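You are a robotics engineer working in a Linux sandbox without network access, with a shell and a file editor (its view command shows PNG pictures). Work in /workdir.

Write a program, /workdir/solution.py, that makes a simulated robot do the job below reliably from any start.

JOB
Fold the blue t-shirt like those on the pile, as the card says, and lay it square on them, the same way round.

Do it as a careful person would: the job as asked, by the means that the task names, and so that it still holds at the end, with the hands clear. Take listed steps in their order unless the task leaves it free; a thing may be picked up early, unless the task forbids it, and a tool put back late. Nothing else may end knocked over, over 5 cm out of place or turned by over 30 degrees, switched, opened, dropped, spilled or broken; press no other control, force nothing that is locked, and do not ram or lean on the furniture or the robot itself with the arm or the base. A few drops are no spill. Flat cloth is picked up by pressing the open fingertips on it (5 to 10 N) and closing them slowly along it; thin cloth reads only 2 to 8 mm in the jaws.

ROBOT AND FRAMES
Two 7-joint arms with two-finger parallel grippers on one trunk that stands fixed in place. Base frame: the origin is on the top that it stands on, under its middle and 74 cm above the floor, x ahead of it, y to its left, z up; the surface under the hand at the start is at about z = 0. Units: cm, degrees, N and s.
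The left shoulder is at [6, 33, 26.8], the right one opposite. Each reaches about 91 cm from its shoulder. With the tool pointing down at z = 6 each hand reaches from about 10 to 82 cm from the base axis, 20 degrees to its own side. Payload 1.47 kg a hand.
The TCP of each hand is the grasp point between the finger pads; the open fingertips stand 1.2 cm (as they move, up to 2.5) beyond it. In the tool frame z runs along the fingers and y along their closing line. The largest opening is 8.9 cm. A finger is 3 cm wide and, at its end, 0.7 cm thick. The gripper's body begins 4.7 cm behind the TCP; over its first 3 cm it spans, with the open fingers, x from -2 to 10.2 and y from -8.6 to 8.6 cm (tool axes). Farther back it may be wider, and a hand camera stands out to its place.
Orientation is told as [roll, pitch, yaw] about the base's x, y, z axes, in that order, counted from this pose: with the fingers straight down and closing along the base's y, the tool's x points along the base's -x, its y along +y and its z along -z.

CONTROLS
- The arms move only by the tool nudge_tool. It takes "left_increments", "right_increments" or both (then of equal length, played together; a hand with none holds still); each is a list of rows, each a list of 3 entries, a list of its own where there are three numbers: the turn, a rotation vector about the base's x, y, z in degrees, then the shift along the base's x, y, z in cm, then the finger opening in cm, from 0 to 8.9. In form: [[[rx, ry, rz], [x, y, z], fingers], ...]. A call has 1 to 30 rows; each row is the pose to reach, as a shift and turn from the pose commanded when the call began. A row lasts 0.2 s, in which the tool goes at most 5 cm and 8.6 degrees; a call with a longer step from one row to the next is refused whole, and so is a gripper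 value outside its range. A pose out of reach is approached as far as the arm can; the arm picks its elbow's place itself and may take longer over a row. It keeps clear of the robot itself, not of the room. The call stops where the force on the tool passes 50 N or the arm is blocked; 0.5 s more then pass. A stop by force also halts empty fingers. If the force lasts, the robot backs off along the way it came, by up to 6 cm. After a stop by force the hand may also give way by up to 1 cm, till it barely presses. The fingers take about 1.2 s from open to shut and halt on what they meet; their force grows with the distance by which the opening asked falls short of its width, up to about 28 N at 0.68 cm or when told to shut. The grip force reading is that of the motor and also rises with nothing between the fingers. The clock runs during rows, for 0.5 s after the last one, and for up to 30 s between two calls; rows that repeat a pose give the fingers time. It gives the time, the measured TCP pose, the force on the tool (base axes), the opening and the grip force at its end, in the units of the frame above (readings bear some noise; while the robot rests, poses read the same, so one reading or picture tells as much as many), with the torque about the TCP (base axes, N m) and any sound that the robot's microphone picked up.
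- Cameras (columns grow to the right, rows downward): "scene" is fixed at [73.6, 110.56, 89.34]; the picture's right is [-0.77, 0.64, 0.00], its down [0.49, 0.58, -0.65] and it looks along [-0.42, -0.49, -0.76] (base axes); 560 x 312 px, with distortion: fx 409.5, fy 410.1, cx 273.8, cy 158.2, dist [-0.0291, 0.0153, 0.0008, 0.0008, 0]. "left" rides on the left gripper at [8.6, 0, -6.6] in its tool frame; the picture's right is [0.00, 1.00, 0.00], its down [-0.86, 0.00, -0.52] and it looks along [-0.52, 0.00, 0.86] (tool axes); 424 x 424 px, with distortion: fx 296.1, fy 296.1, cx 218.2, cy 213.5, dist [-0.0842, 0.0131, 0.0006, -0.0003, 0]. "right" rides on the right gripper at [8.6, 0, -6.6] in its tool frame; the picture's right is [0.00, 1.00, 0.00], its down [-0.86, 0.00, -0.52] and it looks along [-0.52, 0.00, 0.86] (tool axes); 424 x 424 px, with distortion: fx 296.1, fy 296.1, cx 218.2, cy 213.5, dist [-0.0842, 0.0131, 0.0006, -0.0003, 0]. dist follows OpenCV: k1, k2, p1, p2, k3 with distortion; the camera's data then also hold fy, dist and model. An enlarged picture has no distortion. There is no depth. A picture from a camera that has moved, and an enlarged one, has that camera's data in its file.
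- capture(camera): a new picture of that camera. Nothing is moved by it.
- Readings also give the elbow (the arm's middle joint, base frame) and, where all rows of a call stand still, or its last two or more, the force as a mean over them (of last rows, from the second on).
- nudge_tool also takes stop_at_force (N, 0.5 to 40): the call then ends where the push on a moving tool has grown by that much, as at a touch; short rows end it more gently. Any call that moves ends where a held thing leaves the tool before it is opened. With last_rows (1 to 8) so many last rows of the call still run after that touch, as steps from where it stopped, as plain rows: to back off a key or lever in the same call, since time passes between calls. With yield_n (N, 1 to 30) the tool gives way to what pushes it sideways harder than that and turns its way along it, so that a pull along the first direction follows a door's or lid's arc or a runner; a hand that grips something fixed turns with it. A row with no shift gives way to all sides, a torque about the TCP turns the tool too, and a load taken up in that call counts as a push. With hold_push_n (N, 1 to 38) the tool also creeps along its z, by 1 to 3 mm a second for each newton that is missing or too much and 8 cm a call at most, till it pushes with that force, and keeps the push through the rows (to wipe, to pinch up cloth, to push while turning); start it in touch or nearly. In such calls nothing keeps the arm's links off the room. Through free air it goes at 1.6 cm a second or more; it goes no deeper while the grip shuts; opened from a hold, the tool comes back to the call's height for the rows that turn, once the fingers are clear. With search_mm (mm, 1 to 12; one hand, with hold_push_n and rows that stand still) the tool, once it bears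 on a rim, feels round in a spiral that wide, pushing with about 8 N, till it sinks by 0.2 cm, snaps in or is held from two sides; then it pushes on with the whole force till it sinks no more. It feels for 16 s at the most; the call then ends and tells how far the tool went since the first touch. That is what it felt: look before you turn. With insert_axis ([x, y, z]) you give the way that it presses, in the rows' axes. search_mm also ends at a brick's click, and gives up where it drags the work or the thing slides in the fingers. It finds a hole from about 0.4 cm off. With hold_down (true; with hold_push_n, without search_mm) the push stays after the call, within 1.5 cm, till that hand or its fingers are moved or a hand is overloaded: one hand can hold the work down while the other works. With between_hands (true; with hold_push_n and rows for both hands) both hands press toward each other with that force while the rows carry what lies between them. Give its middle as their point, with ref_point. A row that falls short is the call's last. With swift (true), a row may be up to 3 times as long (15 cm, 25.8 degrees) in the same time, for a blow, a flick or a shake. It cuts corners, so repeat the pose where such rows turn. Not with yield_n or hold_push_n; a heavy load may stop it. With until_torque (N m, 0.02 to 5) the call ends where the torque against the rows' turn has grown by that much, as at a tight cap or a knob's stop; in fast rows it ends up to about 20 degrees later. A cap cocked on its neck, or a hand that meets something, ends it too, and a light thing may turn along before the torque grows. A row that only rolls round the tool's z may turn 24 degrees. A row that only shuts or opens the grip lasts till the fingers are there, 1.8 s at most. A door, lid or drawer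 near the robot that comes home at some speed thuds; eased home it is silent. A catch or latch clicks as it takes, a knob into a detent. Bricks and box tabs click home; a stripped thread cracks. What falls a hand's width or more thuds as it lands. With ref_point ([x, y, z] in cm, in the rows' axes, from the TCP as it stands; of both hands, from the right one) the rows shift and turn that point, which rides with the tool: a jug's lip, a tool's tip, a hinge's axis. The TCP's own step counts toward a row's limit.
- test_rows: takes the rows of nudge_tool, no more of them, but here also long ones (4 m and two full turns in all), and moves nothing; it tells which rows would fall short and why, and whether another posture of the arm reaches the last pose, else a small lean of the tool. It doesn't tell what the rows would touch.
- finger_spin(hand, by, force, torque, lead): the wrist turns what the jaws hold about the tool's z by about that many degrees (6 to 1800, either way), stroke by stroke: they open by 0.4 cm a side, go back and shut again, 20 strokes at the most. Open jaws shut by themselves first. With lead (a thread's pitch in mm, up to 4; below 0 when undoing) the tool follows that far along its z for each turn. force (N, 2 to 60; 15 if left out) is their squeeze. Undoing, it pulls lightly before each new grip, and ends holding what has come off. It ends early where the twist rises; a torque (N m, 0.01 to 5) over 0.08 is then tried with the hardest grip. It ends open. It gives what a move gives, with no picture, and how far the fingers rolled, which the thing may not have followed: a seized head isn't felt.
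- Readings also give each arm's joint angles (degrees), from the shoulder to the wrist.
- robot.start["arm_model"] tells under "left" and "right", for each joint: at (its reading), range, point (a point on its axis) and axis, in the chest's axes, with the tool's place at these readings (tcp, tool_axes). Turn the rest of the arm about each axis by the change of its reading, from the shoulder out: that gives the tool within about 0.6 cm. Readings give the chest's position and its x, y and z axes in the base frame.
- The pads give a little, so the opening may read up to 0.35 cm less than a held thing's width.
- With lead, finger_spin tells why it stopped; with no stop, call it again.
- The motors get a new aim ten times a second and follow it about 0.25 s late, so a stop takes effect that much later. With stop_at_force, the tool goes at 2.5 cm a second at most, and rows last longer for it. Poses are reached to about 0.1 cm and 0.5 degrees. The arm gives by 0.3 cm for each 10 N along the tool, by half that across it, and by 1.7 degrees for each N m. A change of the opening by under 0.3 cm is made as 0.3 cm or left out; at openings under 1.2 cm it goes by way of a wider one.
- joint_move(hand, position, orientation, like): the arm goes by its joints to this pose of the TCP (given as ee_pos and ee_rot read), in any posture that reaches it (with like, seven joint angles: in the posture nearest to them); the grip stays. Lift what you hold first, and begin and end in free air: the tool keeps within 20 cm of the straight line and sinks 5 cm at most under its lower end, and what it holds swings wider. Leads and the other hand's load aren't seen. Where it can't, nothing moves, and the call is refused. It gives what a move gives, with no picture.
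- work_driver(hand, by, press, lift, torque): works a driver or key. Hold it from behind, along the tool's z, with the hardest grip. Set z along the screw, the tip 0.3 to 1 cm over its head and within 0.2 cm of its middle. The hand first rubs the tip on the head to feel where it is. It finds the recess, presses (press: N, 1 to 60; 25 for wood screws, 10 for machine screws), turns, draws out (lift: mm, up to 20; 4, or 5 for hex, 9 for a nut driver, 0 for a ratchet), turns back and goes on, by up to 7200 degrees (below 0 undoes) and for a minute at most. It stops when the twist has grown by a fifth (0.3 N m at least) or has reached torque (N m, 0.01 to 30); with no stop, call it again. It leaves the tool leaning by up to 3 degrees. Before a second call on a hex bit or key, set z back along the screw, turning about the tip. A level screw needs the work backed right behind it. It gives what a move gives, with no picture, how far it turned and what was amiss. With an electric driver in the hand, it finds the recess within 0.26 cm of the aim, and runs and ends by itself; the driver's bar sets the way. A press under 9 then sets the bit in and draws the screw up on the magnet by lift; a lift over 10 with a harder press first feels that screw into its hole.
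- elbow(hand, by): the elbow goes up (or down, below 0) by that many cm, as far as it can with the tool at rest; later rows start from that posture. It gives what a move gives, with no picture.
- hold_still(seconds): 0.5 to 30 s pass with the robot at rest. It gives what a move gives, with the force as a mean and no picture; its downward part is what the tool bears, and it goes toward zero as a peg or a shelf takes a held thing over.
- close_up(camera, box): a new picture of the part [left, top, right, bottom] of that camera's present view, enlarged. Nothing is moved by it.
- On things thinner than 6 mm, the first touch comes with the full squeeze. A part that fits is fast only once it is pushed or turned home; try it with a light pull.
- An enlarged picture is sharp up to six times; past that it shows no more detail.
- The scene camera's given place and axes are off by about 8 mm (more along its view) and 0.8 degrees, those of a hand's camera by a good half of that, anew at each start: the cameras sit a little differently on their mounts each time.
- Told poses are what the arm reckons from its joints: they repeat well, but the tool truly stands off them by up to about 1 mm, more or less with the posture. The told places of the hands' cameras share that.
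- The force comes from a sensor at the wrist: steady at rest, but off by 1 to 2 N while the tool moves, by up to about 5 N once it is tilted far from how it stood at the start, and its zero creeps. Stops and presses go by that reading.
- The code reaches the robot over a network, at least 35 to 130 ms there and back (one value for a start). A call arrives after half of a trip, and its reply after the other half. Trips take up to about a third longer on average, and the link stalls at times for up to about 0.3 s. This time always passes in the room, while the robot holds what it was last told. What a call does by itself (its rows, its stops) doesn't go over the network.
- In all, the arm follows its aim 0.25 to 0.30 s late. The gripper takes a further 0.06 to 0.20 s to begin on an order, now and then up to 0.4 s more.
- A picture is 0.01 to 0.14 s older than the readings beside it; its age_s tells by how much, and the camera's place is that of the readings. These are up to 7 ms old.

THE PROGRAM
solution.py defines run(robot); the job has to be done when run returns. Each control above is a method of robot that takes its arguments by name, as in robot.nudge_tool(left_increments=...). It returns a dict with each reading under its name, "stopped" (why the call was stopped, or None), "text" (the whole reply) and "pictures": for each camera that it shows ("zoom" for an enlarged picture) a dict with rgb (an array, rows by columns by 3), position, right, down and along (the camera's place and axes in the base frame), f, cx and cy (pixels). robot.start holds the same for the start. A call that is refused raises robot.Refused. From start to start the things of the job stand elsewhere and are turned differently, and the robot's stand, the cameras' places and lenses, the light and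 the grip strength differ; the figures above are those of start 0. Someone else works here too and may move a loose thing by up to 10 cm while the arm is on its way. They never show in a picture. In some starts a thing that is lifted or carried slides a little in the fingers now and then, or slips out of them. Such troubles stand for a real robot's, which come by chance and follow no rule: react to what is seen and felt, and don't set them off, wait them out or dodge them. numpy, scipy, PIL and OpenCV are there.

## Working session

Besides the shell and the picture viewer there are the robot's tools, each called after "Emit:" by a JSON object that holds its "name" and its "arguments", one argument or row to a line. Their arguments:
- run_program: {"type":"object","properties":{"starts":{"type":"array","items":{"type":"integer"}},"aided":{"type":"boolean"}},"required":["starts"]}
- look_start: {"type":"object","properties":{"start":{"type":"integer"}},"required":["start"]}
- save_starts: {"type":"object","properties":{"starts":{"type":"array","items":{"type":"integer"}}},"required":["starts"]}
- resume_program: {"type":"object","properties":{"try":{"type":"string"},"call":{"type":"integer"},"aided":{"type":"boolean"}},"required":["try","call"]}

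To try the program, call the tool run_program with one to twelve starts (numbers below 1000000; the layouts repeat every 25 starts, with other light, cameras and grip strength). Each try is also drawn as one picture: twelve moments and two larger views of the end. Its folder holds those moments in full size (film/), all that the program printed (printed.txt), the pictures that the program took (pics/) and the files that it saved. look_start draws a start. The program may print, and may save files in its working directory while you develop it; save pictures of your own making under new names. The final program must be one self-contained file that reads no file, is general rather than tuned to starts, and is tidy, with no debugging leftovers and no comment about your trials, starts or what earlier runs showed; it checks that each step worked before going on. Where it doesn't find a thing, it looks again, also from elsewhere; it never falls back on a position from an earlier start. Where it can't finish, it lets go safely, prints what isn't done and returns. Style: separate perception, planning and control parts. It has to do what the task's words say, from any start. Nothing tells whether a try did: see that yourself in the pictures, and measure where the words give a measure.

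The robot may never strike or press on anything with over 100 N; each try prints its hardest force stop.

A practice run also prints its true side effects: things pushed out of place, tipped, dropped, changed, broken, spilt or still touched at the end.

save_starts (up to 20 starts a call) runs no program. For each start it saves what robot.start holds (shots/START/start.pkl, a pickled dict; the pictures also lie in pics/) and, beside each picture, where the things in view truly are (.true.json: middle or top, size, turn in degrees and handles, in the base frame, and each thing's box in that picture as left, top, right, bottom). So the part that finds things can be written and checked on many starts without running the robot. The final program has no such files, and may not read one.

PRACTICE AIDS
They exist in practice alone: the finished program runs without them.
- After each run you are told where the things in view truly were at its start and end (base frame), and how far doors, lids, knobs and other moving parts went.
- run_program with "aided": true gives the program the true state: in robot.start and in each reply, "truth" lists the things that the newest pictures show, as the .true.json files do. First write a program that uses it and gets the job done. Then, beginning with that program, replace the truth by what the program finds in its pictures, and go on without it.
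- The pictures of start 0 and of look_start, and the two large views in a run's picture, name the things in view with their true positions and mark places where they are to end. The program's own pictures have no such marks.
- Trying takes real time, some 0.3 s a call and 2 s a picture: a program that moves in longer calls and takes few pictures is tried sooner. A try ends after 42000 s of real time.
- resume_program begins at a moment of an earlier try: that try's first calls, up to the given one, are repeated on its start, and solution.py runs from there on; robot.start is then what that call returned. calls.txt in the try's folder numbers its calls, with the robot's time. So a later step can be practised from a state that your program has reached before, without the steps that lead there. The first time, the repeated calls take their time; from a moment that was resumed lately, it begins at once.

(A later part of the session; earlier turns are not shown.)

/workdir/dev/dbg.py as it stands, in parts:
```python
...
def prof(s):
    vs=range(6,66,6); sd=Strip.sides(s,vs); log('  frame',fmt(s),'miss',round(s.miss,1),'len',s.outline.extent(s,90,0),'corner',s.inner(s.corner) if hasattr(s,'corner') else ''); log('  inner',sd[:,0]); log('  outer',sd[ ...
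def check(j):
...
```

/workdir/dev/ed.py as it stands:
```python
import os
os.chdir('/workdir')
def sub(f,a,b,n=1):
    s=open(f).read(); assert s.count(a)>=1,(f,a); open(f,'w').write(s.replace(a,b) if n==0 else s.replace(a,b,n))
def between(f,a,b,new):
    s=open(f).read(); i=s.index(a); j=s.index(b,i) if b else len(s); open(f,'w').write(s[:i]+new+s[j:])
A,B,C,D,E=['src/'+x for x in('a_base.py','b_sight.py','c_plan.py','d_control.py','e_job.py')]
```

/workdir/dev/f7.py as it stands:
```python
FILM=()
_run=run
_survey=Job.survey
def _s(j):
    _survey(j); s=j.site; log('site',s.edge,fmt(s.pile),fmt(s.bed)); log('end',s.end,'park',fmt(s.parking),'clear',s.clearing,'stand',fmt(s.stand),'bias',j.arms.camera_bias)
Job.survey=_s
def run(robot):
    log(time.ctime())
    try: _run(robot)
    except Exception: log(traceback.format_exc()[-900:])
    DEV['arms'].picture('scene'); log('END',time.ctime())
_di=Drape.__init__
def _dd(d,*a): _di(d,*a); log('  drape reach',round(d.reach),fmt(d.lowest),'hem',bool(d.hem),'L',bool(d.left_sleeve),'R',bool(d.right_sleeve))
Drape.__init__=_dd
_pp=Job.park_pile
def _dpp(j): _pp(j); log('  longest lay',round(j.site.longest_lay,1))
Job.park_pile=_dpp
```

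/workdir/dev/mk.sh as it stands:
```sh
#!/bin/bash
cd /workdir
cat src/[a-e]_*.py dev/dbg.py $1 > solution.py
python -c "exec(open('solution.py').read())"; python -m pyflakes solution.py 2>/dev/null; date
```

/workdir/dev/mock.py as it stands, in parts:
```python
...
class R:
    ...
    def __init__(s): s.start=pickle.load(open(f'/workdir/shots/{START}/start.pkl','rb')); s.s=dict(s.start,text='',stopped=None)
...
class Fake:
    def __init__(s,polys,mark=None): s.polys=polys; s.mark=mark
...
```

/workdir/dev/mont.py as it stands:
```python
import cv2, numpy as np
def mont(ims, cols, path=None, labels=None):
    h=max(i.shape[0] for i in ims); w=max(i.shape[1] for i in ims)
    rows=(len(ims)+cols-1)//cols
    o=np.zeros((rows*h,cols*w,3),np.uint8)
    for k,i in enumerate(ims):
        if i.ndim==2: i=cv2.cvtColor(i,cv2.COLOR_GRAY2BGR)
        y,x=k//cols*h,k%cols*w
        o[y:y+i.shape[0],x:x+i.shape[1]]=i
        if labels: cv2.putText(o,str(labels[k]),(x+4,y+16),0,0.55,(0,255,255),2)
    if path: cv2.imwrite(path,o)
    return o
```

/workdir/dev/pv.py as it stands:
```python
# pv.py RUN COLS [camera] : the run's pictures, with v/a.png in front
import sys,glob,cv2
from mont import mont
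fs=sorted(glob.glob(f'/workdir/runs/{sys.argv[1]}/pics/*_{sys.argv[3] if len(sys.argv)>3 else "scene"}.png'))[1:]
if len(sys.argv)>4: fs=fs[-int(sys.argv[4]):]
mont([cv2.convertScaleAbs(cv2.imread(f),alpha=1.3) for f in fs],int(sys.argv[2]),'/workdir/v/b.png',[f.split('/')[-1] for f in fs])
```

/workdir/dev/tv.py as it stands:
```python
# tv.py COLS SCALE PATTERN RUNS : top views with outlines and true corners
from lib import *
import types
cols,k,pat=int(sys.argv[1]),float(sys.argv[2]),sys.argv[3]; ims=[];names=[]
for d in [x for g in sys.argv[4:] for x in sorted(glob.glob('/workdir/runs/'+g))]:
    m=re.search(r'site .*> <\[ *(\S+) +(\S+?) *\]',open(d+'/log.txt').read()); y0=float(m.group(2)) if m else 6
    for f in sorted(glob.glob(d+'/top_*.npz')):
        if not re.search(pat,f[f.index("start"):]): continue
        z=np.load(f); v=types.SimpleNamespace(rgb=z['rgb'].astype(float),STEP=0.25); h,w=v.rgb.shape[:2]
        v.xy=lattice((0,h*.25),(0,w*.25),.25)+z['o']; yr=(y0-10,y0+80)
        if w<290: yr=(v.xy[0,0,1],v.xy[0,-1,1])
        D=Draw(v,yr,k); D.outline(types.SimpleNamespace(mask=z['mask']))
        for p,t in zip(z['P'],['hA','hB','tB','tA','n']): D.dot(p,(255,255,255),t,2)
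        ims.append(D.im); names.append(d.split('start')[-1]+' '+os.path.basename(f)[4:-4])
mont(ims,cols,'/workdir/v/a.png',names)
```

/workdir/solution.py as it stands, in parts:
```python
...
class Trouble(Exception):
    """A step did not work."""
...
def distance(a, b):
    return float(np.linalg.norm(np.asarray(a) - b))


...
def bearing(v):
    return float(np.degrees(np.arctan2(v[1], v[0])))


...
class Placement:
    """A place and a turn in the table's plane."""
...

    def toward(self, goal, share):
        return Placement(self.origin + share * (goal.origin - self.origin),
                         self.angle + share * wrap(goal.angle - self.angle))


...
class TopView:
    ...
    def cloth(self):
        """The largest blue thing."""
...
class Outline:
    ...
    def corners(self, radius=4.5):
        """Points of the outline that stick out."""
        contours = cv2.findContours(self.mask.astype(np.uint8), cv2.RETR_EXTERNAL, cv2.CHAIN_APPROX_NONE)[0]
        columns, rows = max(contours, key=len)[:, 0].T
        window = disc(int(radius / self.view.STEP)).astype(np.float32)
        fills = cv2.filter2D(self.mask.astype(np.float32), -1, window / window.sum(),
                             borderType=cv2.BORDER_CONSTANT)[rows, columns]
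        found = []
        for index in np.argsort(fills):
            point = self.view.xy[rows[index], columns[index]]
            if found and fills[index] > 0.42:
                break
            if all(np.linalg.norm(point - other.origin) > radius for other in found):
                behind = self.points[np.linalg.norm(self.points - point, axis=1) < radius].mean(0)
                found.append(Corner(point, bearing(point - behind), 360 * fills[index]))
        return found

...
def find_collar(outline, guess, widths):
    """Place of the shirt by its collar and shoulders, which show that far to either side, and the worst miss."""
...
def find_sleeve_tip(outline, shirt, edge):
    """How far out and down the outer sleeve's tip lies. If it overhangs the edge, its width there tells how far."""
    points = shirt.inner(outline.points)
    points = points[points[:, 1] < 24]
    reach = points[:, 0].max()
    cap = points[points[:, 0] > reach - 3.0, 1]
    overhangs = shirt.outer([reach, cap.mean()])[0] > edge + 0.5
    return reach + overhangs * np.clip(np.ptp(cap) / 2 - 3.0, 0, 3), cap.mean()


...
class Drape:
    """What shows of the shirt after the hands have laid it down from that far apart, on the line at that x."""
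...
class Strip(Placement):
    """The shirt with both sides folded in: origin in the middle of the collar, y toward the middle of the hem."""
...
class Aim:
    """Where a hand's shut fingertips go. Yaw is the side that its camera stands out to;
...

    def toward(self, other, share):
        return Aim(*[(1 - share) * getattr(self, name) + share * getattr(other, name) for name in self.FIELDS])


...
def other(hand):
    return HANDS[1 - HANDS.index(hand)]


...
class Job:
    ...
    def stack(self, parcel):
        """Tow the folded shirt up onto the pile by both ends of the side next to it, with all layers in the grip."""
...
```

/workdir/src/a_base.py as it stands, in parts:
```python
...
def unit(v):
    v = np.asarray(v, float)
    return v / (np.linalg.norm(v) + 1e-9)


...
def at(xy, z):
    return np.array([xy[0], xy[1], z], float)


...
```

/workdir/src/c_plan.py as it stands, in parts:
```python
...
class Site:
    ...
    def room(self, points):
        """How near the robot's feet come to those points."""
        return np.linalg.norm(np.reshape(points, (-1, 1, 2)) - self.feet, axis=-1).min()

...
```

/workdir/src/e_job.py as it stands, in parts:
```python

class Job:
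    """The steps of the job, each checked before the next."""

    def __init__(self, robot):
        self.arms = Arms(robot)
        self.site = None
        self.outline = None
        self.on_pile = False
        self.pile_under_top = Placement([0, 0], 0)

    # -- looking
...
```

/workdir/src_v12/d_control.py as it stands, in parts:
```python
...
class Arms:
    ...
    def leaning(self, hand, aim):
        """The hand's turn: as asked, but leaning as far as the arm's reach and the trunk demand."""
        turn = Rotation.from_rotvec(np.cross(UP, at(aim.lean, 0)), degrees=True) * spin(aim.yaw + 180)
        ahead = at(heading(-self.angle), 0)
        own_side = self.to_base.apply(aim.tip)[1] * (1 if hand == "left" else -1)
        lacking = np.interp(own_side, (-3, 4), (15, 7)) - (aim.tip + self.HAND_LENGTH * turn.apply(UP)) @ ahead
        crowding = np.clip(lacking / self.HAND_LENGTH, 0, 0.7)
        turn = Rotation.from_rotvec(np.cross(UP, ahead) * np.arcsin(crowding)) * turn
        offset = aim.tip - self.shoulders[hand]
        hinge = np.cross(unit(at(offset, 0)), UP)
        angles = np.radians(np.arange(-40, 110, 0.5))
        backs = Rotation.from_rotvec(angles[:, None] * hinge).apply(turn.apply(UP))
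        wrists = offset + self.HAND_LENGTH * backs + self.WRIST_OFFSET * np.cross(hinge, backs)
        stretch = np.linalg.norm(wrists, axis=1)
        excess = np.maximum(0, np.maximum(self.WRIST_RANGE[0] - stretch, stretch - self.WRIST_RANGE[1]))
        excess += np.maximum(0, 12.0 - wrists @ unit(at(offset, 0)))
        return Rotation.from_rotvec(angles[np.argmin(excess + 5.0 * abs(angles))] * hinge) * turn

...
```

Emit:
{"name": "run_program", "arguments": {
  "starts": [505,510,512,513],
  "aided": false
}}

```text
start 505: the program ran to its end; ended at 510 s after 185 calls; force stops 0; side effects: none; picture: runs/042_start505/film.png
truly, at the start (base frame, cm): blue t-shirt middle [22.1, 2.1, 4.3], its own corners (two of the hem, then the upper outer ends) [[25.5, 0.5, 0.3], [26.4, -4.8, 0.2], [13.8, -0.5, 0.1], [22.7, 15.6, 0.1]], the middle of its top edge [22.6, 2.5, 0.9], 13% lying open; folded blue t-shirt middle [53.7, 28.6, 2.9], turned 43.0 degrees; folded blue t-shirt middle [53.3, 30.6, 0.9], turned 40.0 degrees; folding card middle [31.1, 53.6, 10.7], turned 48.0 degrees
truly, at the end (base frame, cm): blue t-shirt middle [54.4, 27.9, 5.2], its own corners (two of the hem, then the upper outer ends) [[41.3, 29.9, 4.5], [48.9, 39.1, 4.6], [58.3, 35.0, 5.6], [51.1, 34.9, 5.8]], the middle of its top edge [40.7, 40.4, 4.1], 29% lying open

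start 510: the program ran to its end; ended at 1024 s after 371 calls; force stops 0; side effects: none; picture: runs/042_start510/film.png
truly, at the start (base frame, cm): blue t-shirt middle [23.8, 4.9, 4.3], its own corners (two of the hem, then the upper outer ends) [[26.2, 2.0, 0.3], [24.8, -3.2, 0.2], [15.1, 5.9, 0.1], [29.9, 16.9, 0.1]], the middle of its top edge [24.3, 5.0, 0.9], 13% lying open; folded blue t-shirt middle [51.8, 23.5, 2.9], turned 46.0 degrees; folded blue t-shirt middle [51.0, 25.2, 0.9], turned 43.0 degrees; folding card middle [33.1, 51.6, 10.7], turned 50.0 degrees
truly, at the end (base frame, cm): blue t-shirt middle [53.4, 22.6, 5.2], its own corners (two of the hem, then the upper outer ends) [[40.9, 27.6, 4.8], [47.6, 34.5, 4.8], [58.4, 33.9, 5.2], [41.7, 20.9, 5.7]], the middle of its top edge [41.2, 34.9, 4.1], 29% lying open
Attempt 1 failed: the shirt does not lie square on the pile.

start 512: the program ran to its end; ended at 454 s after 160 calls; force stops 0; side effects: none; picture: runs/042_start512/film.png
truly, at the start (base frame, cm): blue t-shirt middle [28.4, 6.9, 4.3], its own corners (two of the hem, then the upper outer ends) [[31.0, 4.2, 0.3], [29.9, -1.1, 0.2], [19.6, 7.3, 0.1], [33.6, 19.3, 0.1]], the middle of its top edge [28.9, 7.1, 0.9], 13% lying open; folded blue t-shirt middle [56.1, 34.2, 2.9], turned 49.0 degrees; folded blue t-shirt middle [55.1, 35.6, 0.9], turned 47.0 degrees; folding card middle [25.1, 53.5, 10.7], turned 48.0 degrees
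truly, at the end (base frame, cm): blue t-shirt middle [57.5, 34.4, 5.0], its own corners (two of the hem, then the upper outer ends) [[42.3, 36.8, 5.0], [50.2, 45.8, 4.6], [59.6, 45.5, 4.8], [54.4, 41.0, 5.7]], the middle of its top edge [43.9, 45.4, 4.1], 30% lying open

start 513: the program ran to its end; ended at 506 s after 191 calls; force stops 0; side effects: none; picture: runs/042_start513/film.png
truly, at the start (base frame, cm): blue t-shirt middle [23.1, 12.2, 4.3], its own corners (two of the hem, then the upper outer ends) [[26.0, 9.7, 0.2], [25.2, 4.4, 0.2], [14.4, 12.1, 0.1], [27.7, 24.9, 0.1]], the middle of its top edge [23.7, 12.4, 0.9], 13% lying open; folding card middle [32.1, 62.2, 10.7], turned 40.0 degrees; folded blue t-shirt middle [55.2, 37.7, 2.9], turned 51.0 degrees; folded blue t-shirt middle [54.0, 38.9, 0.9], turned 48.0 degrees
truly, at the end (base frame, cm): blue t-shirt middle [57.1, 37.2, 5.0], its own corners (two of the hem, then the upper outer ends) [[42.4, 40.8, 5.3], [50.7, 49.1, 4.8], [51.3, 42.3, 4.4], [55.4, 44.7, 6.0]], the middle of its top edge [44.0, 49.1, 4.2], 30% lying open
```

```bash
cd /workdir; ls runs/042_start505 runs/042_start505/film runs/042_start505/pics | head -120 | tr '\n' ' '; echo; for d in runs/042*; do echo == $d; grep -E "longest|>> lay_out|= spread|^!!|bulge|parcel|placed_on|drape reach|passed its" $d/log.txt | cut -c1-170; done; python dev/pv.py 042 4 left 2
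```

```text
runs/042_start505: calls.txt ck_000_survey.pkl ck_008_attempt.pkl ck_008_fold_and_stack.pkl ck_008_pick_up.pkl ck_008_put_down.pkl ck_013_park_pile.pkl ck_013_slide_pile.pkl ck_030_take_heap.pkl ck_035_take_end.pkl ck_039_take_tail.pkl ck_048_open_out.pkl ck_048_spread.pkl ck_048_take_by_side.pkl ck_050_drape.pkl ck_055_regrip.pkl ck_060_spread.pkl ck_062_drape.pkl ck_067_regrip.pkl ck_073_spread.pkl ck_075_drape.pkl ck_083_spread.pkl ck_085_lay_out.pkl ck_092_turn_over.pkl ck_097_spread.pkl ck_099_lay_out.pkl ck_105_fold_outer_side.pkl ck_114_fold_outer_sleeve.pkl ck_123_fold_across.pkl ck_124_take_shoulders.pkl ck_135_finish_parcel.pkl ck_138_turn_round.pkl ck_149_slide_pile.pkl ck_161_stack.pkl ck_171_check_stack.pkl ck_175_push_pile_home.pkl ck_175_tidy_up.pkl film film.png log.txt pics printed.txt solution.py top_032_take_heap.npz top_035_take_heap.npz top_045_take_tail.npz top_055_drape.npz top_067_drape.npz top_080_drape.npz top_092_lay_out.npz top_105_lay_out.npz top_114_fold_outer_side.npz top_123_fold_outer_side.npz top_138_finish_parcel.npz top_149_turn_round.npz top_161_attempt.npz top_173_check_stack.npz  runs/042_start505/film: 00_0s.png 01_28s.png 02_57s.png 03_81s.png 04_110s.png 05_148s.png 06_191s.png 07_245s.png 08_310s.png 09_380s.png 10_446s.png 11_510s.png  runs/042_start505/pics: 000_left.json 000_left.png 000_right.json 000_right.png 000_scene.json 000_scene.png 004_left.json 004_left.png 006_left.json 006_left.png 009_left.json 009_left.png 010_left.json 010_left.png 019_left.json 019_left.png 029_left.json 029_left.png 031_left.json 031_left.png 040_left.json 040_left.png 042_left.json 042_left.png 046_left.json 046_left.png 061_left.json 061_left.png 075_right.json 075_right.png 090_right.json 090_right.png 107_right.json 107_right.png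 121_left.json 121_left.png 137_left.json 137_left.png 147_right.json 147_right.png 157_left.json 157_left.png 158_scene.json 158_scene.png 168_scene.json 168_scene.png 
== runs/042_start505
  longest lay 61.7
  = spread 73.3
  drape reach 23 <[31.7 62.3] 39.2 111> hem False L True R False
  = spread 65.4
  drape reach 21 <[29.5 65.3] 39.7 108> hem True L False R False
  = spread 76.0
  drape reach 22 <[30.7 60.5] 35.6 119> hem False L True R False
  = spread 62.2
>> lay_out (61.2 6.5)
  = spread 62.4
>> lay_out (61.4 0.0)
>> finish_parcel ()
  parcel <[18.3 41.7] -87.6 [36.1 28.9]> mark <[ 0.7 -0.1] 3.0 > collar True
  = bulge 1.4
  = finish_parcel <[18.3 41.7] -87.6 [36.1 28.9]>
  parcel <[22.4  8. ] 5.2 [36.  28.6]> mark <[ 0.4 -0.4] 2.5 > collar True
  = placed_on <[19.4 43.6] 5.2 >
== runs/042_start510
  longest lay 61.5
  = spread 64.4
  drape reach 34 <[41.8 65.4] 36.5 106> hem True L False R False
  = spread 74.0
  drape reach 26 <[33.3 62.6] 45.1 104> hem False L True R False
  = spread 63.4
>> lay_out (62.4 6.5)
  = spread 62.7
>> lay_out (61.7 0.0)
>> finish_parcel ()
  parcel <[18.7 44.2] -88.7 [36.5 28.9]> mark <[0.6 0.4] -0.5 > collar True
  = bulge 0.5
  = finish_parcel <[18.7 44.2] -88.7 [36.5 28.9]>
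  parcel <[23.7  8.2] 3.2 [36.8 28.8]> mark <[0.4 0.2] 0.0 > collar True
  = placed_on <[23.8 41.6] 12.8 >
!! check_stack Trouble('the shirt does not lie square on the pile')
!! attempt Trouble('the shirt does not lie square on the pile')
  longest lay 62.3
  = spread 69.8
  drape reach 6 <[13.3 71.4] 51.6 111> hem False L False R False
  = spread 71.1
  drape reach 32 <[39.8 57.9] 13.0 105> hem False L False R False
  = spread 63.0
  drape reach 28 <[35.8 27.9] -54.9 116> hem False L False R True
  = spread 68.6
  drape reach 19 <[26.8 68.9] 52.7 107> hem True L False R False
  = spread 77.5
  drape reach 25 <[33.1 63.1] 40.0 96> hem False L True R False
  = spread 63.7
>> lay_out (62.7 6.5)
  = spread 62.8
>> lay_out (61.8 6.5)
  = spread 61.2
>> lay_out (60.2 0.0)
>> finish_parcel ()
  parcel <[17.9 43.1] -88.2 [36.1 28.8]> mark <[0.8 0.4] 0.5 > collar True
  = bulge 0.5
  = finish_parcel <[17.9 43.1] -88.2 [36.1 28.8]>
  parcel <[23.2  8.6] 3.7 [36.4 28.4]> mark <[0.9 0. ] 1.5 > collar True
  = placed_on <[20.9 44.8] 1.8 >
== runs/042_start512
  longest lay 62.5
  = spread 69.9
  drape reach 26 <[29.  26.8] -48.4 115> hem True L False R False
  = spread 76.2
  drape reach 26 <[28.3 65. ] 37.4 113> hem False L True R False
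  = spread 64.6
>> lay_out (63 6.5)
  = spread 61.8
>> lay_out (60.8 0.0)
>> finish_parcel ()
  parcel <[10.8 49.5] -89.7 [35.9 29. ]> mark <[ 1.2 -0.1] 3.5 > collar True
  = bulge 0.2
  = finish_parcel <[10.8 49.5] -89.7 [35.9 29. ]>
  parcel <[18.5 17.3] 4.2 [35.4 28.9]> mark <[ 0.9 -0.2] 3.0 > collar True
  = placed_on <[16.  54.2] 4.8 >
== runs/042_start513
  longest lay 62.0
  = spread 57.3
  drape reach 21 <[23.2 55.3] 39.0 116> hem True L False R False
  = spread 76.8
  drape reach 23 <[25.2 69.8] 44.4 108> hem False L True R False
  = spread 61.3
>> lay_out (60.3 6.5)
  = spread 63.5
>> lay_out (62.5 6.5)
  = spread 62.6
>> lay_out (61.6 0.0)
>> finish_parcel ()
  parcel <[12.9 49.9] -84.1 [33.6 28.8]> mark <[-0.4 -0.2] 3.0 > collar False
  parcel <[11.4 58.6] -95.9 [36.  29.3]> mark <[-0.2 -0.4] 0.0 > collar False
  parcel <[13. 50.] -84.7 [35.8 29.2]> mark <[ 0.  -0.6] 0.5 > collar True
  = bulge 0.8
  = finish_parcel <[13. 50.] -84.7 [35.8 29.2]>
  parcel <[18.1 17.5] 5.8 [35.5 28.9]> mark <[ 0.  -0.6] 0.5 > collar True
  = placed_on <[14.8 54. ] 2.6 >Traceback (most recent call last):
  File "/workdir/dev/pv.py", line 6, in <module>
    mont([cv2.convertScaleAbs(cv2.imread(f),alpha=1.3) for f in fs],int(sys.argv[2]),'/workdir/v/b.png',[f.split('/')[-1] for f in fs])
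    ~~~~^^^^^^^^^^^^^^^^^^^^^^^^^^^^^^^^^^^^^^^^^^^^^^^^^^^^^^^^^^^^^^^^^^^^^^^^^^^^^^^^^^^^^^^^^^^^^^^^^^^^^^^^^^^^^^^^^^^^^^^^^^^^^^^
  File "/workdir/dev/mont.py", line 3, in mont
    h=max(i.shape[0] for i in ims); w=max(i.shape[1] for i in ims)
ValueError: max() iterable argument is empty
```

```bash
cd /workdir; for d in runs/042*; do head -1 $d/log.txt; tail -1 $d/log.txt; done; cat dev/pv.py; python dev/tv.py 5 2 'check_stack' '042*'; ls runs/042_start505/pics | tail -12
```

```text
Mon Jan  4 23:59:29 2027
END Tue Jan  5 01:07:57 2027
Mon Jan  4 23:59:29 2027
END Tue Jan  5 02:19:18 2027
Mon Jan  4 23:59:29 2027
END Tue Jan  5 00:52:30 2027
Mon Jan  4 23:59:29 2027
END Tue Jan  5 01:01:38 2027
# pv.py RUN COLS [camera] : the run's pictures, with v/a.png in front
import sys,glob,cv2
from mont import mont
fs=sorted(glob.glob(f'/workdir/runs/{sys.argv[1]}/pics/*_{sys.argv[3] if len(sys.argv)>3 else "scene"}.png'))[1:]
if len(sys.argv)>4: fs=fs[-int(sys.argv[4]):]
mont([cv2.convertScaleAbs(cv2.imread(f),alpha=1.3) for f in fs],int(sys.argv[2]),'/workdir/v/b.png',[f.split('/')[-1] for f in fs])
197_left.json
197_left.png
199_left.json
199_left.png
212_left.json
212_left.png
214_left.json
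214_left.png
219_left.json
219_left.png
225_scene.json
225_scene.png
```

View /workdir/v/a.png

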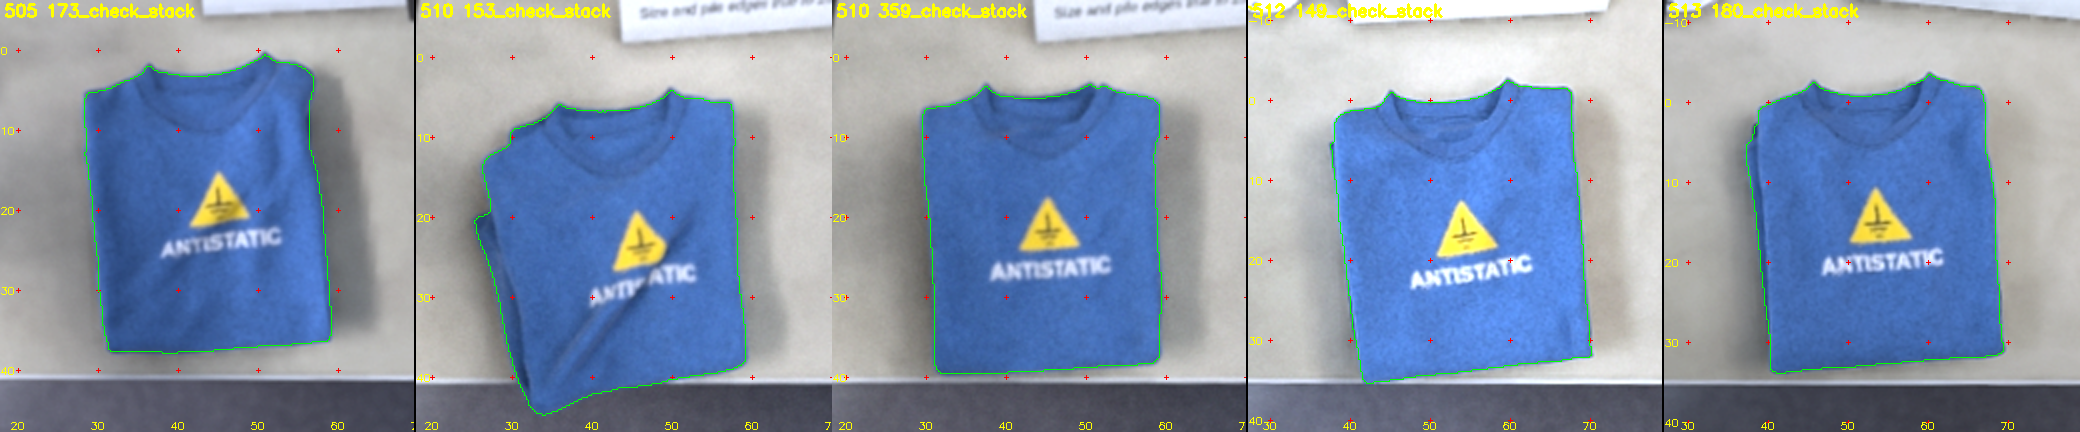

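```bash
cd /workdir; for d in runs/042*; do echo == $d; grep -A12 ">> stack " $d/log.txt | cut -c1-215 | sed -E 's/q\[[^]]*\]//g'; done; python - <<'E'
import sys,glob,cv2
sys.path.insert(0,'dev')
from mont import mont
fs=[sorted(glob.glob(d+'/film/*'))[-1] for d in sorted(glob.glob('runs/042*'))]
print(cv2.imread(fs[0]).shape)
mont([cv2.imread(f) for f in fs],2,'/workdir/v/b.png',[f[5:17] for f in fs])
E
```

```text
== runs/042_start505
>> stack (<[22.4  8. ] 5.2 [36.  28.6]>)
>> pinch (l:Aim([13.7 19.1  0.8] y5) r:Aim([36.6 21.2  0.8] y5) l:0.7 r:0.5)
#162 nudge real 39 t=455.8 | l [13.7 19.1  3. ] F[0.1 0.3 0.4] o4.48  | r [36.7 21.1  3. ] F[-0.9  0.6  0.4] o4.56  
#163 nudge real 24 t=457.9 | l [13.9 19.1  0.5] F[ 0.6 -0.   2.9] o4.51  stopped in row 7 (left hand): the force on the tool changed by as much as was asked; the commanded pose now li
#164 nudge real 31 t=460.0 | r [36.6 21.3  0.5] F[-0.5 -0.3  3.5] o4.45  stopped in row 8 (right hand): the force on the tool changed by as much as was asked; the commanded pose now l
#165 nudge real 135 t=465.8 | l [14.2 19.   0.7] F[ 0.3 -1.9  9.6] o0.64  | r [36.6 21.5  0.7] F[-1.3  0.1 11.4] o0.67  
#166 nudge real 30 t=467.1 | l [13.6 19.2  0.5] F[0.8 0.6 2.1] o4.51  
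#167 nudge real 21 t=468.2 | l [14.  18.2  3. ] F[-0.1 -0.3  0.8] o4.51  
#168 nudge real 38 t=470.0 | l [14.1 18.1  1. ] F[0.2 0.2 2.6] o4.56  stopped in row 6 (left hand): the force on the tool changed by as much as was asked; the commanded pose now li
#169 nudge real 52 t=472.3 | l [14.1 18.1  1. ] F[ 0.8 -1.   6.7] o0.96  
#170 nudge real 111 t=477.8 | l [10.7 53.2  5.8] F[ 0.3 -0.4  2.7] o0.91  | r [33.4 56.1  6. ] F[-0.6  0.2  0.7] o0.61  
#171 nudge real 23 t=479.4 | l [10.6 54.6 18.1] F[ 0.1 -0.   0.2] o2.53  | r [33.3 57.6 17.9] F[-0.7  0.6 -0.6] o2.53  
>> check_stack (<[22.4  8. ] 5.2 [36.  28.6]> )
== runs/042_start510
>> stack (<[23.7  8.2] 3.2 [36.8 28.8]>)
>> pinch (l:Aim([16.7 19.9  0.8] y3) r:Aim([38.8 20.9  0.8] y3) l:0.7 r:0.5)
#146 nudge real 37 t=388.5 | l [16.7 19.9  3. ] F[-0.6  0.9 -0.6] o4.51  | r [38.9 20.9  3. ] F[0.  0.  0.1] o4.48  
#147 nudge real 27 t=390.6 | l [16.8 19.9  0.5] F[-0.3  0.6  2.3] o4.54  stopped in row 7 (left hand): the force on the tool changed by as much as was asked; the commanded pose now li
#148 nudge real 36 t=392.7 | r [38.8 21.   0.4] F[-0.1 -0.   3.2] o4.48  stopped in row 7 (right hand): the force on the tool changed by as much as was asked; the commanded pose now l
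#149 nudge real 47 t=395.1 | l [17.  19.8  0.7] F[-0.6 -1.4  9.6] o0.8  | r [38.9 21.2  0.7] F[-0.5 -1.5 12.9] o0.8  
#150 nudge real 89 t=400.6 | l [14.6 55.   5.6] F[-0.4  0.2 -0.5] o0.64  | r [36.6 55.6  5.6] F[-0.6 -1.3  2. ] o0.67  
#151 nudge real 25 t=402.9 | l [14.6 56.4 18.1] F[-0.6  0.6 -0.7] o2.43  | r [36.5 57.3 17.9] F[-0.1  0.1  0.3] o2.5  
>> check_stack (<[23.7  8.2] 3.2 [36.8 28.8]> )
#152 nudge real 4 t=408.1 | l [21.7 44.  52. ] F[-0.6  0.6 -0.6] o8.9  | r [ 58.6 -17.9  35. ] F[-0.2  0.1  0.3] o8.9  
#153 pic left
  = placed_on <[23.8 41.6] 12.8 >
!! check_stack Trouble('the shirt does not lie square on the pile')
--
>> stack (<[23.2  8.6] 3.7 [36.4 28.4]>)
>> pinch (l:Aim([15.5 19.7  0.8] y4) r:Aim([38.  21.5  0.8] y4) l:0.7 r:0.5)
#352 nudge real 12 t=978.5 | l [15.6 19.6  3.2] F[-1.1  0.4 -0.5] o4.45  | r [38.1 21.6  3. ] F[-0.1 -0.   0. ] o4.51  
#353 nudge real 23 t=980.7 | l [15.7 19.7  0.5] F[-0.7  1.   2.5] o4.48  stopped in row 7 (left hand): the force on the tool changed by as much as was asked; the commanded pose now li
#354 nudge real 31 t=982.8 | r [37.9 21.6  0.4] F[-0.6 -0.3  3.1] o4.51  stopped in row 7 (right hand): the force on the tool changed by as much as was asked; the commanded pose now l
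#355 nudge real 53 t=985.2 | l [15.9 19.7  0.8] F[-0.9  0.5  9.2] o0.8  | r [38.  21.7  0.7] F[-0.6 -1.7 11.3] o0.7  
#356 nudge real 118 t=991.4 | l [13.3 54.8  5.7] F[-1.4  0.7  0.5] o0.77  | r [35.5 55.8  5.7] F[ 0.1 -0.2  1.4] o0.64  
#357 nudge real 28 t=993.8 | l [13.4 56.3 18. ] F[-0.8  0.9 -0.7] o2.43  | r [35.6 57.5 18.1] F[-0.2 -0.2  0.1] o2.5  
>> check_stack (<[23.2  8.6] 3.7 [36.4 28.4]> )
#358 nudge real 3 t=998.9 | l [20.8 44.3 52. ] F[-0.8  0.6 -0.3] o8.9  | r [ 58.6 -18.   35. ] F[-0.2  0.2  0. ] o8.83  
#359 pic left
  = placed_on <[20.9 44.8] 1.8 >
#360 nudge real 1 t=1000.0 | l [21.  44.1 50.1] F[-0.6  0.1 -0.2] o8.9  | r [ 58.7 -18.   35. ] F[-0.1  0.2  0.1] o8.83  
== runs/042_start512
>> stack (<[18.5 17.3] 4.2 [35.4 28.9]>)
>> pinch (l:Aim([ 9.2 28.5  0.8] y4) r:Aim([32.6 31.   0.8] y4) l:0.7 r:0.5)
#142 nudge real 5 t=410.0 | l [ 9.2 28.5  3. ] F[ 0.5 -0.2 -0.6] o4.48  | r [32.6 31.   3. ] F[ 0.1 -0.4  0.6] o4.48  
#143 nudge real 25 t=412.1 | l [ 9.3 28.6  0.4] F[0.4 0.6 2.6] o4.52  stopped in row 8 (left hand): the force on the tool changed by as much as was asked; the commanded pose now li
#144 nudge real 31 t=414.3 | r [32.6 31.1  0.5] F[-0.1 -0.5  2.9] o4.52  stopped in row 8 (right hand): the force on the tool changed by as much as was asked; the commanded pose now l
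#145 nudge real 48 t=416.8 | l [ 9.7 28.5  0.7] F[ 1.4 -3.  11.8] o0.72  | r [32.7 31.1  0.7] F[-0.5 -2.5 10.9] o0.84  
#146 nudge real 103 t=422.5 | l [ 6.6 63.7  5.5] F[ 0.8 -0.1  0.5] o0.72  | r [29.9 65.8  5.7] F[-0.5 -0.9  1.9] o0.76  
#147 nudge real 34 t=425.0 | l [ 6.8 65.1 18.1] F[ 0.4 -0.3 -0.2] o2.52  | r [29.9 67.5 17.9] F[-0.1 -0.2  0.3] o2.44  
>> check_stack (<[18.5 17.3] 4.2 [35.4 28.9]> )
#148 nudge real 4 t=431.1 | l [16.1 53.2 52. ] F[ 0.5 -0.2 -0.4] o8.88  | r [ 58.6 -14.8  35.1] F[-0.1 -0.4  0.4] o8.88  
#149 pic left
  = placed_on <[16.  54.2] 4.8 >
#150 nudge real 1 t=433.1 | l [16.2 53.1 50.1] F[ 0.3 -0.1 -0.5] o8.88  | r [ 58.6 -15.   35. ] F[ 0.  -0.4  0.3] o8.88  
== runs/042_start513
>> stack (<[18.1 17.5] 5.8 [35.5 28.9]>)
>> pinch (l:Aim([ 8.7 28.2  0.8] y6) r:Aim([31.9 31.4  0.8] y6) l:0.7 r:0.5)
#173 nudge real 10 t=464.0 | l [ 8.7 28.1  3. ] F[ 0.3  0.  -0.4] o4.46  | r [31.9 31.4  3.1] F[0.4 0.2 0.1] o4.46  
#174 nudge real 20 t=466.1 | l [ 8.8 28.2  0.4] F[0.1 0.7 2.9] o4.46  stopped in row 7 (left hand): the force on the tool changed by as much as was asked; the commanded pose now li
#175 nudge real 32 t=468.2 | r [31.9 31.5  0.4] F[0.6 0.3 3. ] o4.46  stopped in row 8 (right hand): the force on the tool changed by as much as was asked; the commanded pose now l
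#176 nudge real 40 t=470.4 | l [ 9.1 28.3  0.7] F[ 0.5 -0.5 11.3] o0.76  | r [31.9 31.6  0.7] F[ 0.2 -1.5 11.9] o0.76  
#177 nudge real 94 t=476.0 | l [ 5.7 63.3  5.6] F[ 0.3 -0.1  0.4] o0.68  | r [28.9 65.7  5.7] F[-0.1 -0.6  2.7] o0.68  
#178 nudge real 28 t=478.3 | l [ 5.8 64.7 18. ] F[ 0.3  0.  -0.6] o2.48  | r [28.6 67.5 17.8] F[ 0.5 -0.2  0. ] o2.48  
>> check_stack (<[18.1 17.5] 5.8 [35.5 28.9]> )
#179 nudge real 4 t=484.3 | l [15.1 53.  52. ] F[ 0.4  0.1 -0.6] o8.89  | r [ 58.8 -15.   35. ] F[ 0.3  0.1 -0.1] o8.89  
#180 pic left
  = placed_on <[14.8 54. ] 2.6 >
#181 nudge real 1 t=485.9 | l [15.2 53.1 50. ] F[ 0.3  0.1 -0.4] o8.89  | r [ 58.7 -14.9  35.1] F[0.2 0.1 0.1] o8.89  
(400, 640, 3)
```

View /workdir/v/b.png

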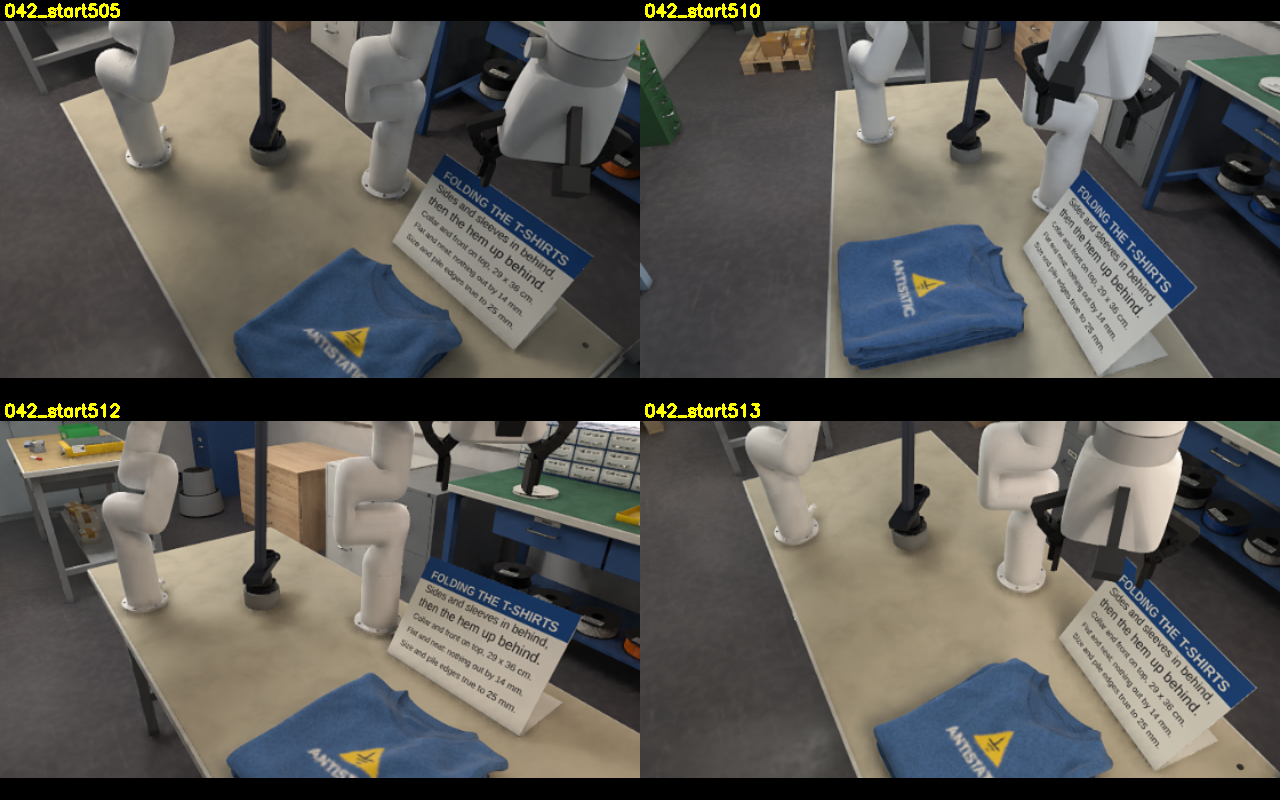

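```bash
cd /workdir; cat > /tmp/x.py <<'E'
from ed import *
s=open(A).read()
if not s.startswith('"""'):
    s='''"""Fold the blue t-shirt as the card says and lay it square on the pile.

The pile is slid aside to make room. The heap is regripped till it hangs by a shoulder and the hem, and is laid out
over the table's edge, front down. Its sides and sleeves are folded in and its shoulders carried over to the hem.
Then it is turned the way round of the pile and towed onto it, and the pile is pushed back to its place.

Lengths are in cm and angles in degrees.
"""

'''+s
    open(A,'w').write(s)
sub(D,'''        excess = np.maximum(0, np.maximum(self.WRIST_RANGE[0] - stretch, stretch - self.WRIST_RANGE[1]))
        excess += np.maximum(0, 12.0 - wrists @ unit(at(offset, 0)))
        return Rotation.from_rotvec(angles[np.argmin(excess + 5.0 * abs(angles))] * hinge) * turn''','''        strain = np.maximum(0, np.maximum(self.WRIST_RANGE[0] - stretch, stretch - self.WRIST_RANGE[1]))
        strain += np.maximum(0, 12.0 - wrists @ unit(at(offset, 0)))
        return Rotation.from_rotvec(angles[np.argmin(strain + 5.0 * abs(angles))] * hinge) * turn''')
sub(E,'''

class Job:''','''

# ------------------------------------------------------------------- the job

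class Job:''')
E
cd dev; PYTHONPATH=. python /tmp/x.py; cd ..; cat src/[a-e]_*.py > /tmp/final.py; python - <<'E'
import ast,re,collections
s=open('/tmp/final.py').read(); t=ast.parse(s)
print(len(s.split('\n')),'lines; too long:',[i+1 for i,l in enumerate(s.split('\n')) if len(l)>120])
print([l for l in s.split('\n') if '#' in l])
loads=collections.Counter()
for n in ast.walk(t):
    if isinstance(n,ast.Name) and isinstance(n.ctx,ast.Load): loads[n.id]+=1
    if isinstance(n,ast.Attribute) and isinstance(n.ctx,ast.Load): loads[n.attr]+=1
for n in ast.walk(t):
    if isinstance(n,(ast.FunctionDef,ast.ClassDef)) and not loads[n.name] and not n.name.startswith('__'): print('unused def',n.name)
    if isinstance(n,ast.Attribute) and isinstance(n.ctx,ast.Store) and not loads[n.attr]: print('unused attr',n.attr)
for n in t.body:
    if isinstance(n,ast.Assign):
        for x in n.targets:
            if not loads[x.id]: print('unused const',x.id)
import builtins
glob=set(dir(builtins))
ns={}; exec(s,ns); glob|=set(ns)
def check(f,outer):
    st={x.id for x in ast.walk(f) if isinstance(x,ast.Name) and isinstance(x.ctx,ast.Store)}|{a.arg for x in ast.walk(f) if isinstance(x,ast.arguments) for a in x.args+([x.vararg] if x.vararg else [])+([x.kwarg] if x.kwarg else [])}|{x.name for x in ast.walk(f) if isinstance(x,(ast.FunctionDef,ast.ExceptHandler)) and x is not f and x.name}
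    ld={x.id for x in ast.walk(f) if isinstance(x,ast.Name) and isinstance(x.ctx,ast.Load)}
    if st-ld-{'_','self'}: print(f.name,'unused local',st-ld-{'_','self'})
    if ld-st-glob: print(f.name,'UNDEFINED',ld-st-glob)
    if st&set(ns): print(f.name,'shadows',st&set(ns))
for n in t.body:
    if isinstance(n,ast.FunctionDef): check(n,glob)
    if isinstance(n,ast.ClassDef):
        for m in n.body:
            if isinstance(m,ast.FunctionDef): check(m,glob)
E
grep -n -E "strip\.(collar|miss)|self\.(collar|miss)|drape\.span|\.span\b" /tmp/final.py
```

```text
1632 lines; too long: []
['# The open shirt: x across it from its middle line, y from the collar to the hem.', '# How much of a draped shirt has to lie in folds for its lowest part to stay on the table, by how it is held.', '# ---------------------------------------------------------------- perception', '# ------------------------------------------------------------------ planning', '# ------------------------------------------------------------------- control', '# ------------------------------------------------------------------- the job', '    # -- looking', '    # -- handling', '    # -- making room', '    # -- opening the heap', '    # -- folding', '    # -- putting it on the pile', '    # -- the whole job']
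unused def run
corners shadows {'other'}
toward shadows {'other'}
469:        self.collar, self.miss = find_collar(outline, bed, (-11, 18))
473:        super().__init__(self.collar.origin, bearing(self.corner - self.collar.origin) - bearing(HEM_CORNER))
488:        self.collar, self.miss = find_collar(outline, bed, (-10, 9))
491:        super().__init__(self.collar.origin, bearing(self.hem - self.collar.origin) - 90)
```

```bash
cd /workdir; cat > /tmp/x.py <<'E'
from ed import *
sub(B,'''        self.collar, self.miss = find_collar(outline, bed, (-10, 9))
''','''        collar = find_collar(outline, bed, (-10, 9))[0].origin
''')
sub(B,'super().__init__(self.collar.origin, bearing(self.hem - self.collar.origin) - 90)','super().__init__(collar, bearing(self.hem - collar) - 90)')
sub(B,'if all(np.linalg.norm(point - other.origin) > radius for other in found):','if all(distance(point, corner.origin) > radius for corner in found):')
sub(B,'''    points = points[points[:, 1] < 24]
''','''    points = points[points[:, 1] < 24]
    if len(points) == 0:
        raise Trouble("the shirt's shoulders are not in view")
''')
sub(C,'''    def toward(self, other, share):
        return Aim(*[(1 - share) * getattr(self, name) + share * getattr(other, name) for name in self.FIELDS])''','''    def toward(self, goal, share):
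        return Aim(*[(1 - share) * getattr(self, name) + share * getattr(goal, name) for name in self.FIELDS])''')
E
cd dev; PYTHONPATH=. python /tmp/x.py; cd ..; sed -i "s/'miss',round(s.miss,1),//" dev/dbg.py; dev/mk.sh dev/f7.py; for n in 13 23 1; do python dev/mock.py $n; grep -E "^!!|Traceback|Error" /tmp/mock/log.txt | head -5; grep -c "^>>" /tmp/mock/log.txt; grep -E "^>> (fold_across|stack|tidy)" /tmp/mock/log.txt; done
cat src/[a-e]_*.py > solution.py; cp solution.py final_v1.py
cat > /tmp/chk.py <<'E'
import glob,numpy as np
exec(open('/workdir/solution.py').read())
def load(f):
    z=np.load(f); v=object.__new__(TopView); v.rgb=z['rgb'].astype(np.float32)
    n,m=v.rgb.shape[:2]; v.xy=z['o']+np.stack(np.meshgrid(np.arange(n)*.25,np.arange(m)*.25,indexing='ij'),-1); return v.cloth()
bed=Placement([18,2.5],0)
d='/workdir/runs/042_start505/'
s=Strip(load(d+'top_123_fold_outer_side.npz'),bed); print(s.origin,s.angle,s.hem)
o=load(d+'top_114_fold_outer_side.npz'); print(find_sleeve_tip(o,s,41.5))
for f,sp,sl in (('055',73.3,32),('067',65.4,37),('080',76,29)):
    x=Drape(load(d+f'top_{f}_drape.npz'),41.5-34,sp,sl); print(x.lowest.origin,bool(x.hem),bool(x.left_sleeve))
E
python /tmp/chk.py; grep -E "= fold_outer_side|find_sleeve_tip" runs/042_start505/log.txt; grep -n -E "open\(|import |log\(|DEV" solution.py
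```

```text
49
>> fold_across (<[11.4  7.3] 0.2 >)
>> stack (<[18.8 15. ] 6.0 [36. 28.]>)
>> tidy_up ()
49
>> fold_across (<[ 30.5 -13.9] 0.2 >)
>> stack (<[ 37.8 -20. ] 3.1 [36. 28.]>)
>> tidy_up ()
49
>> fold_across (<[15.6  6.4] 0.2 >)
>> stack (<[22.8  7.9] 0.2 [35.9 27.9]>)
>> tidy_up ()
[18.5625  4.8125] 0.603600470243947 [17.94378733 63.54060765]
(np.float64(23.316425194900955), np.float64(15.348235824845295))
[31.72780981 62.27916646] False True
[29.47780981 65.27916646] True False
[30.72780981 60.52916646] False True
  = find_sleeve_tip (24.1 15.1)
  = fold_outer_side <[18.6  4.8] 0.6 >
10:from contextlib import suppress
12:import cv2
13:import numpy as np
14:from scipy import ndimage, optimize
15:from scipy.spatial.transform import Rotation
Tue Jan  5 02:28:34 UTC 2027
```

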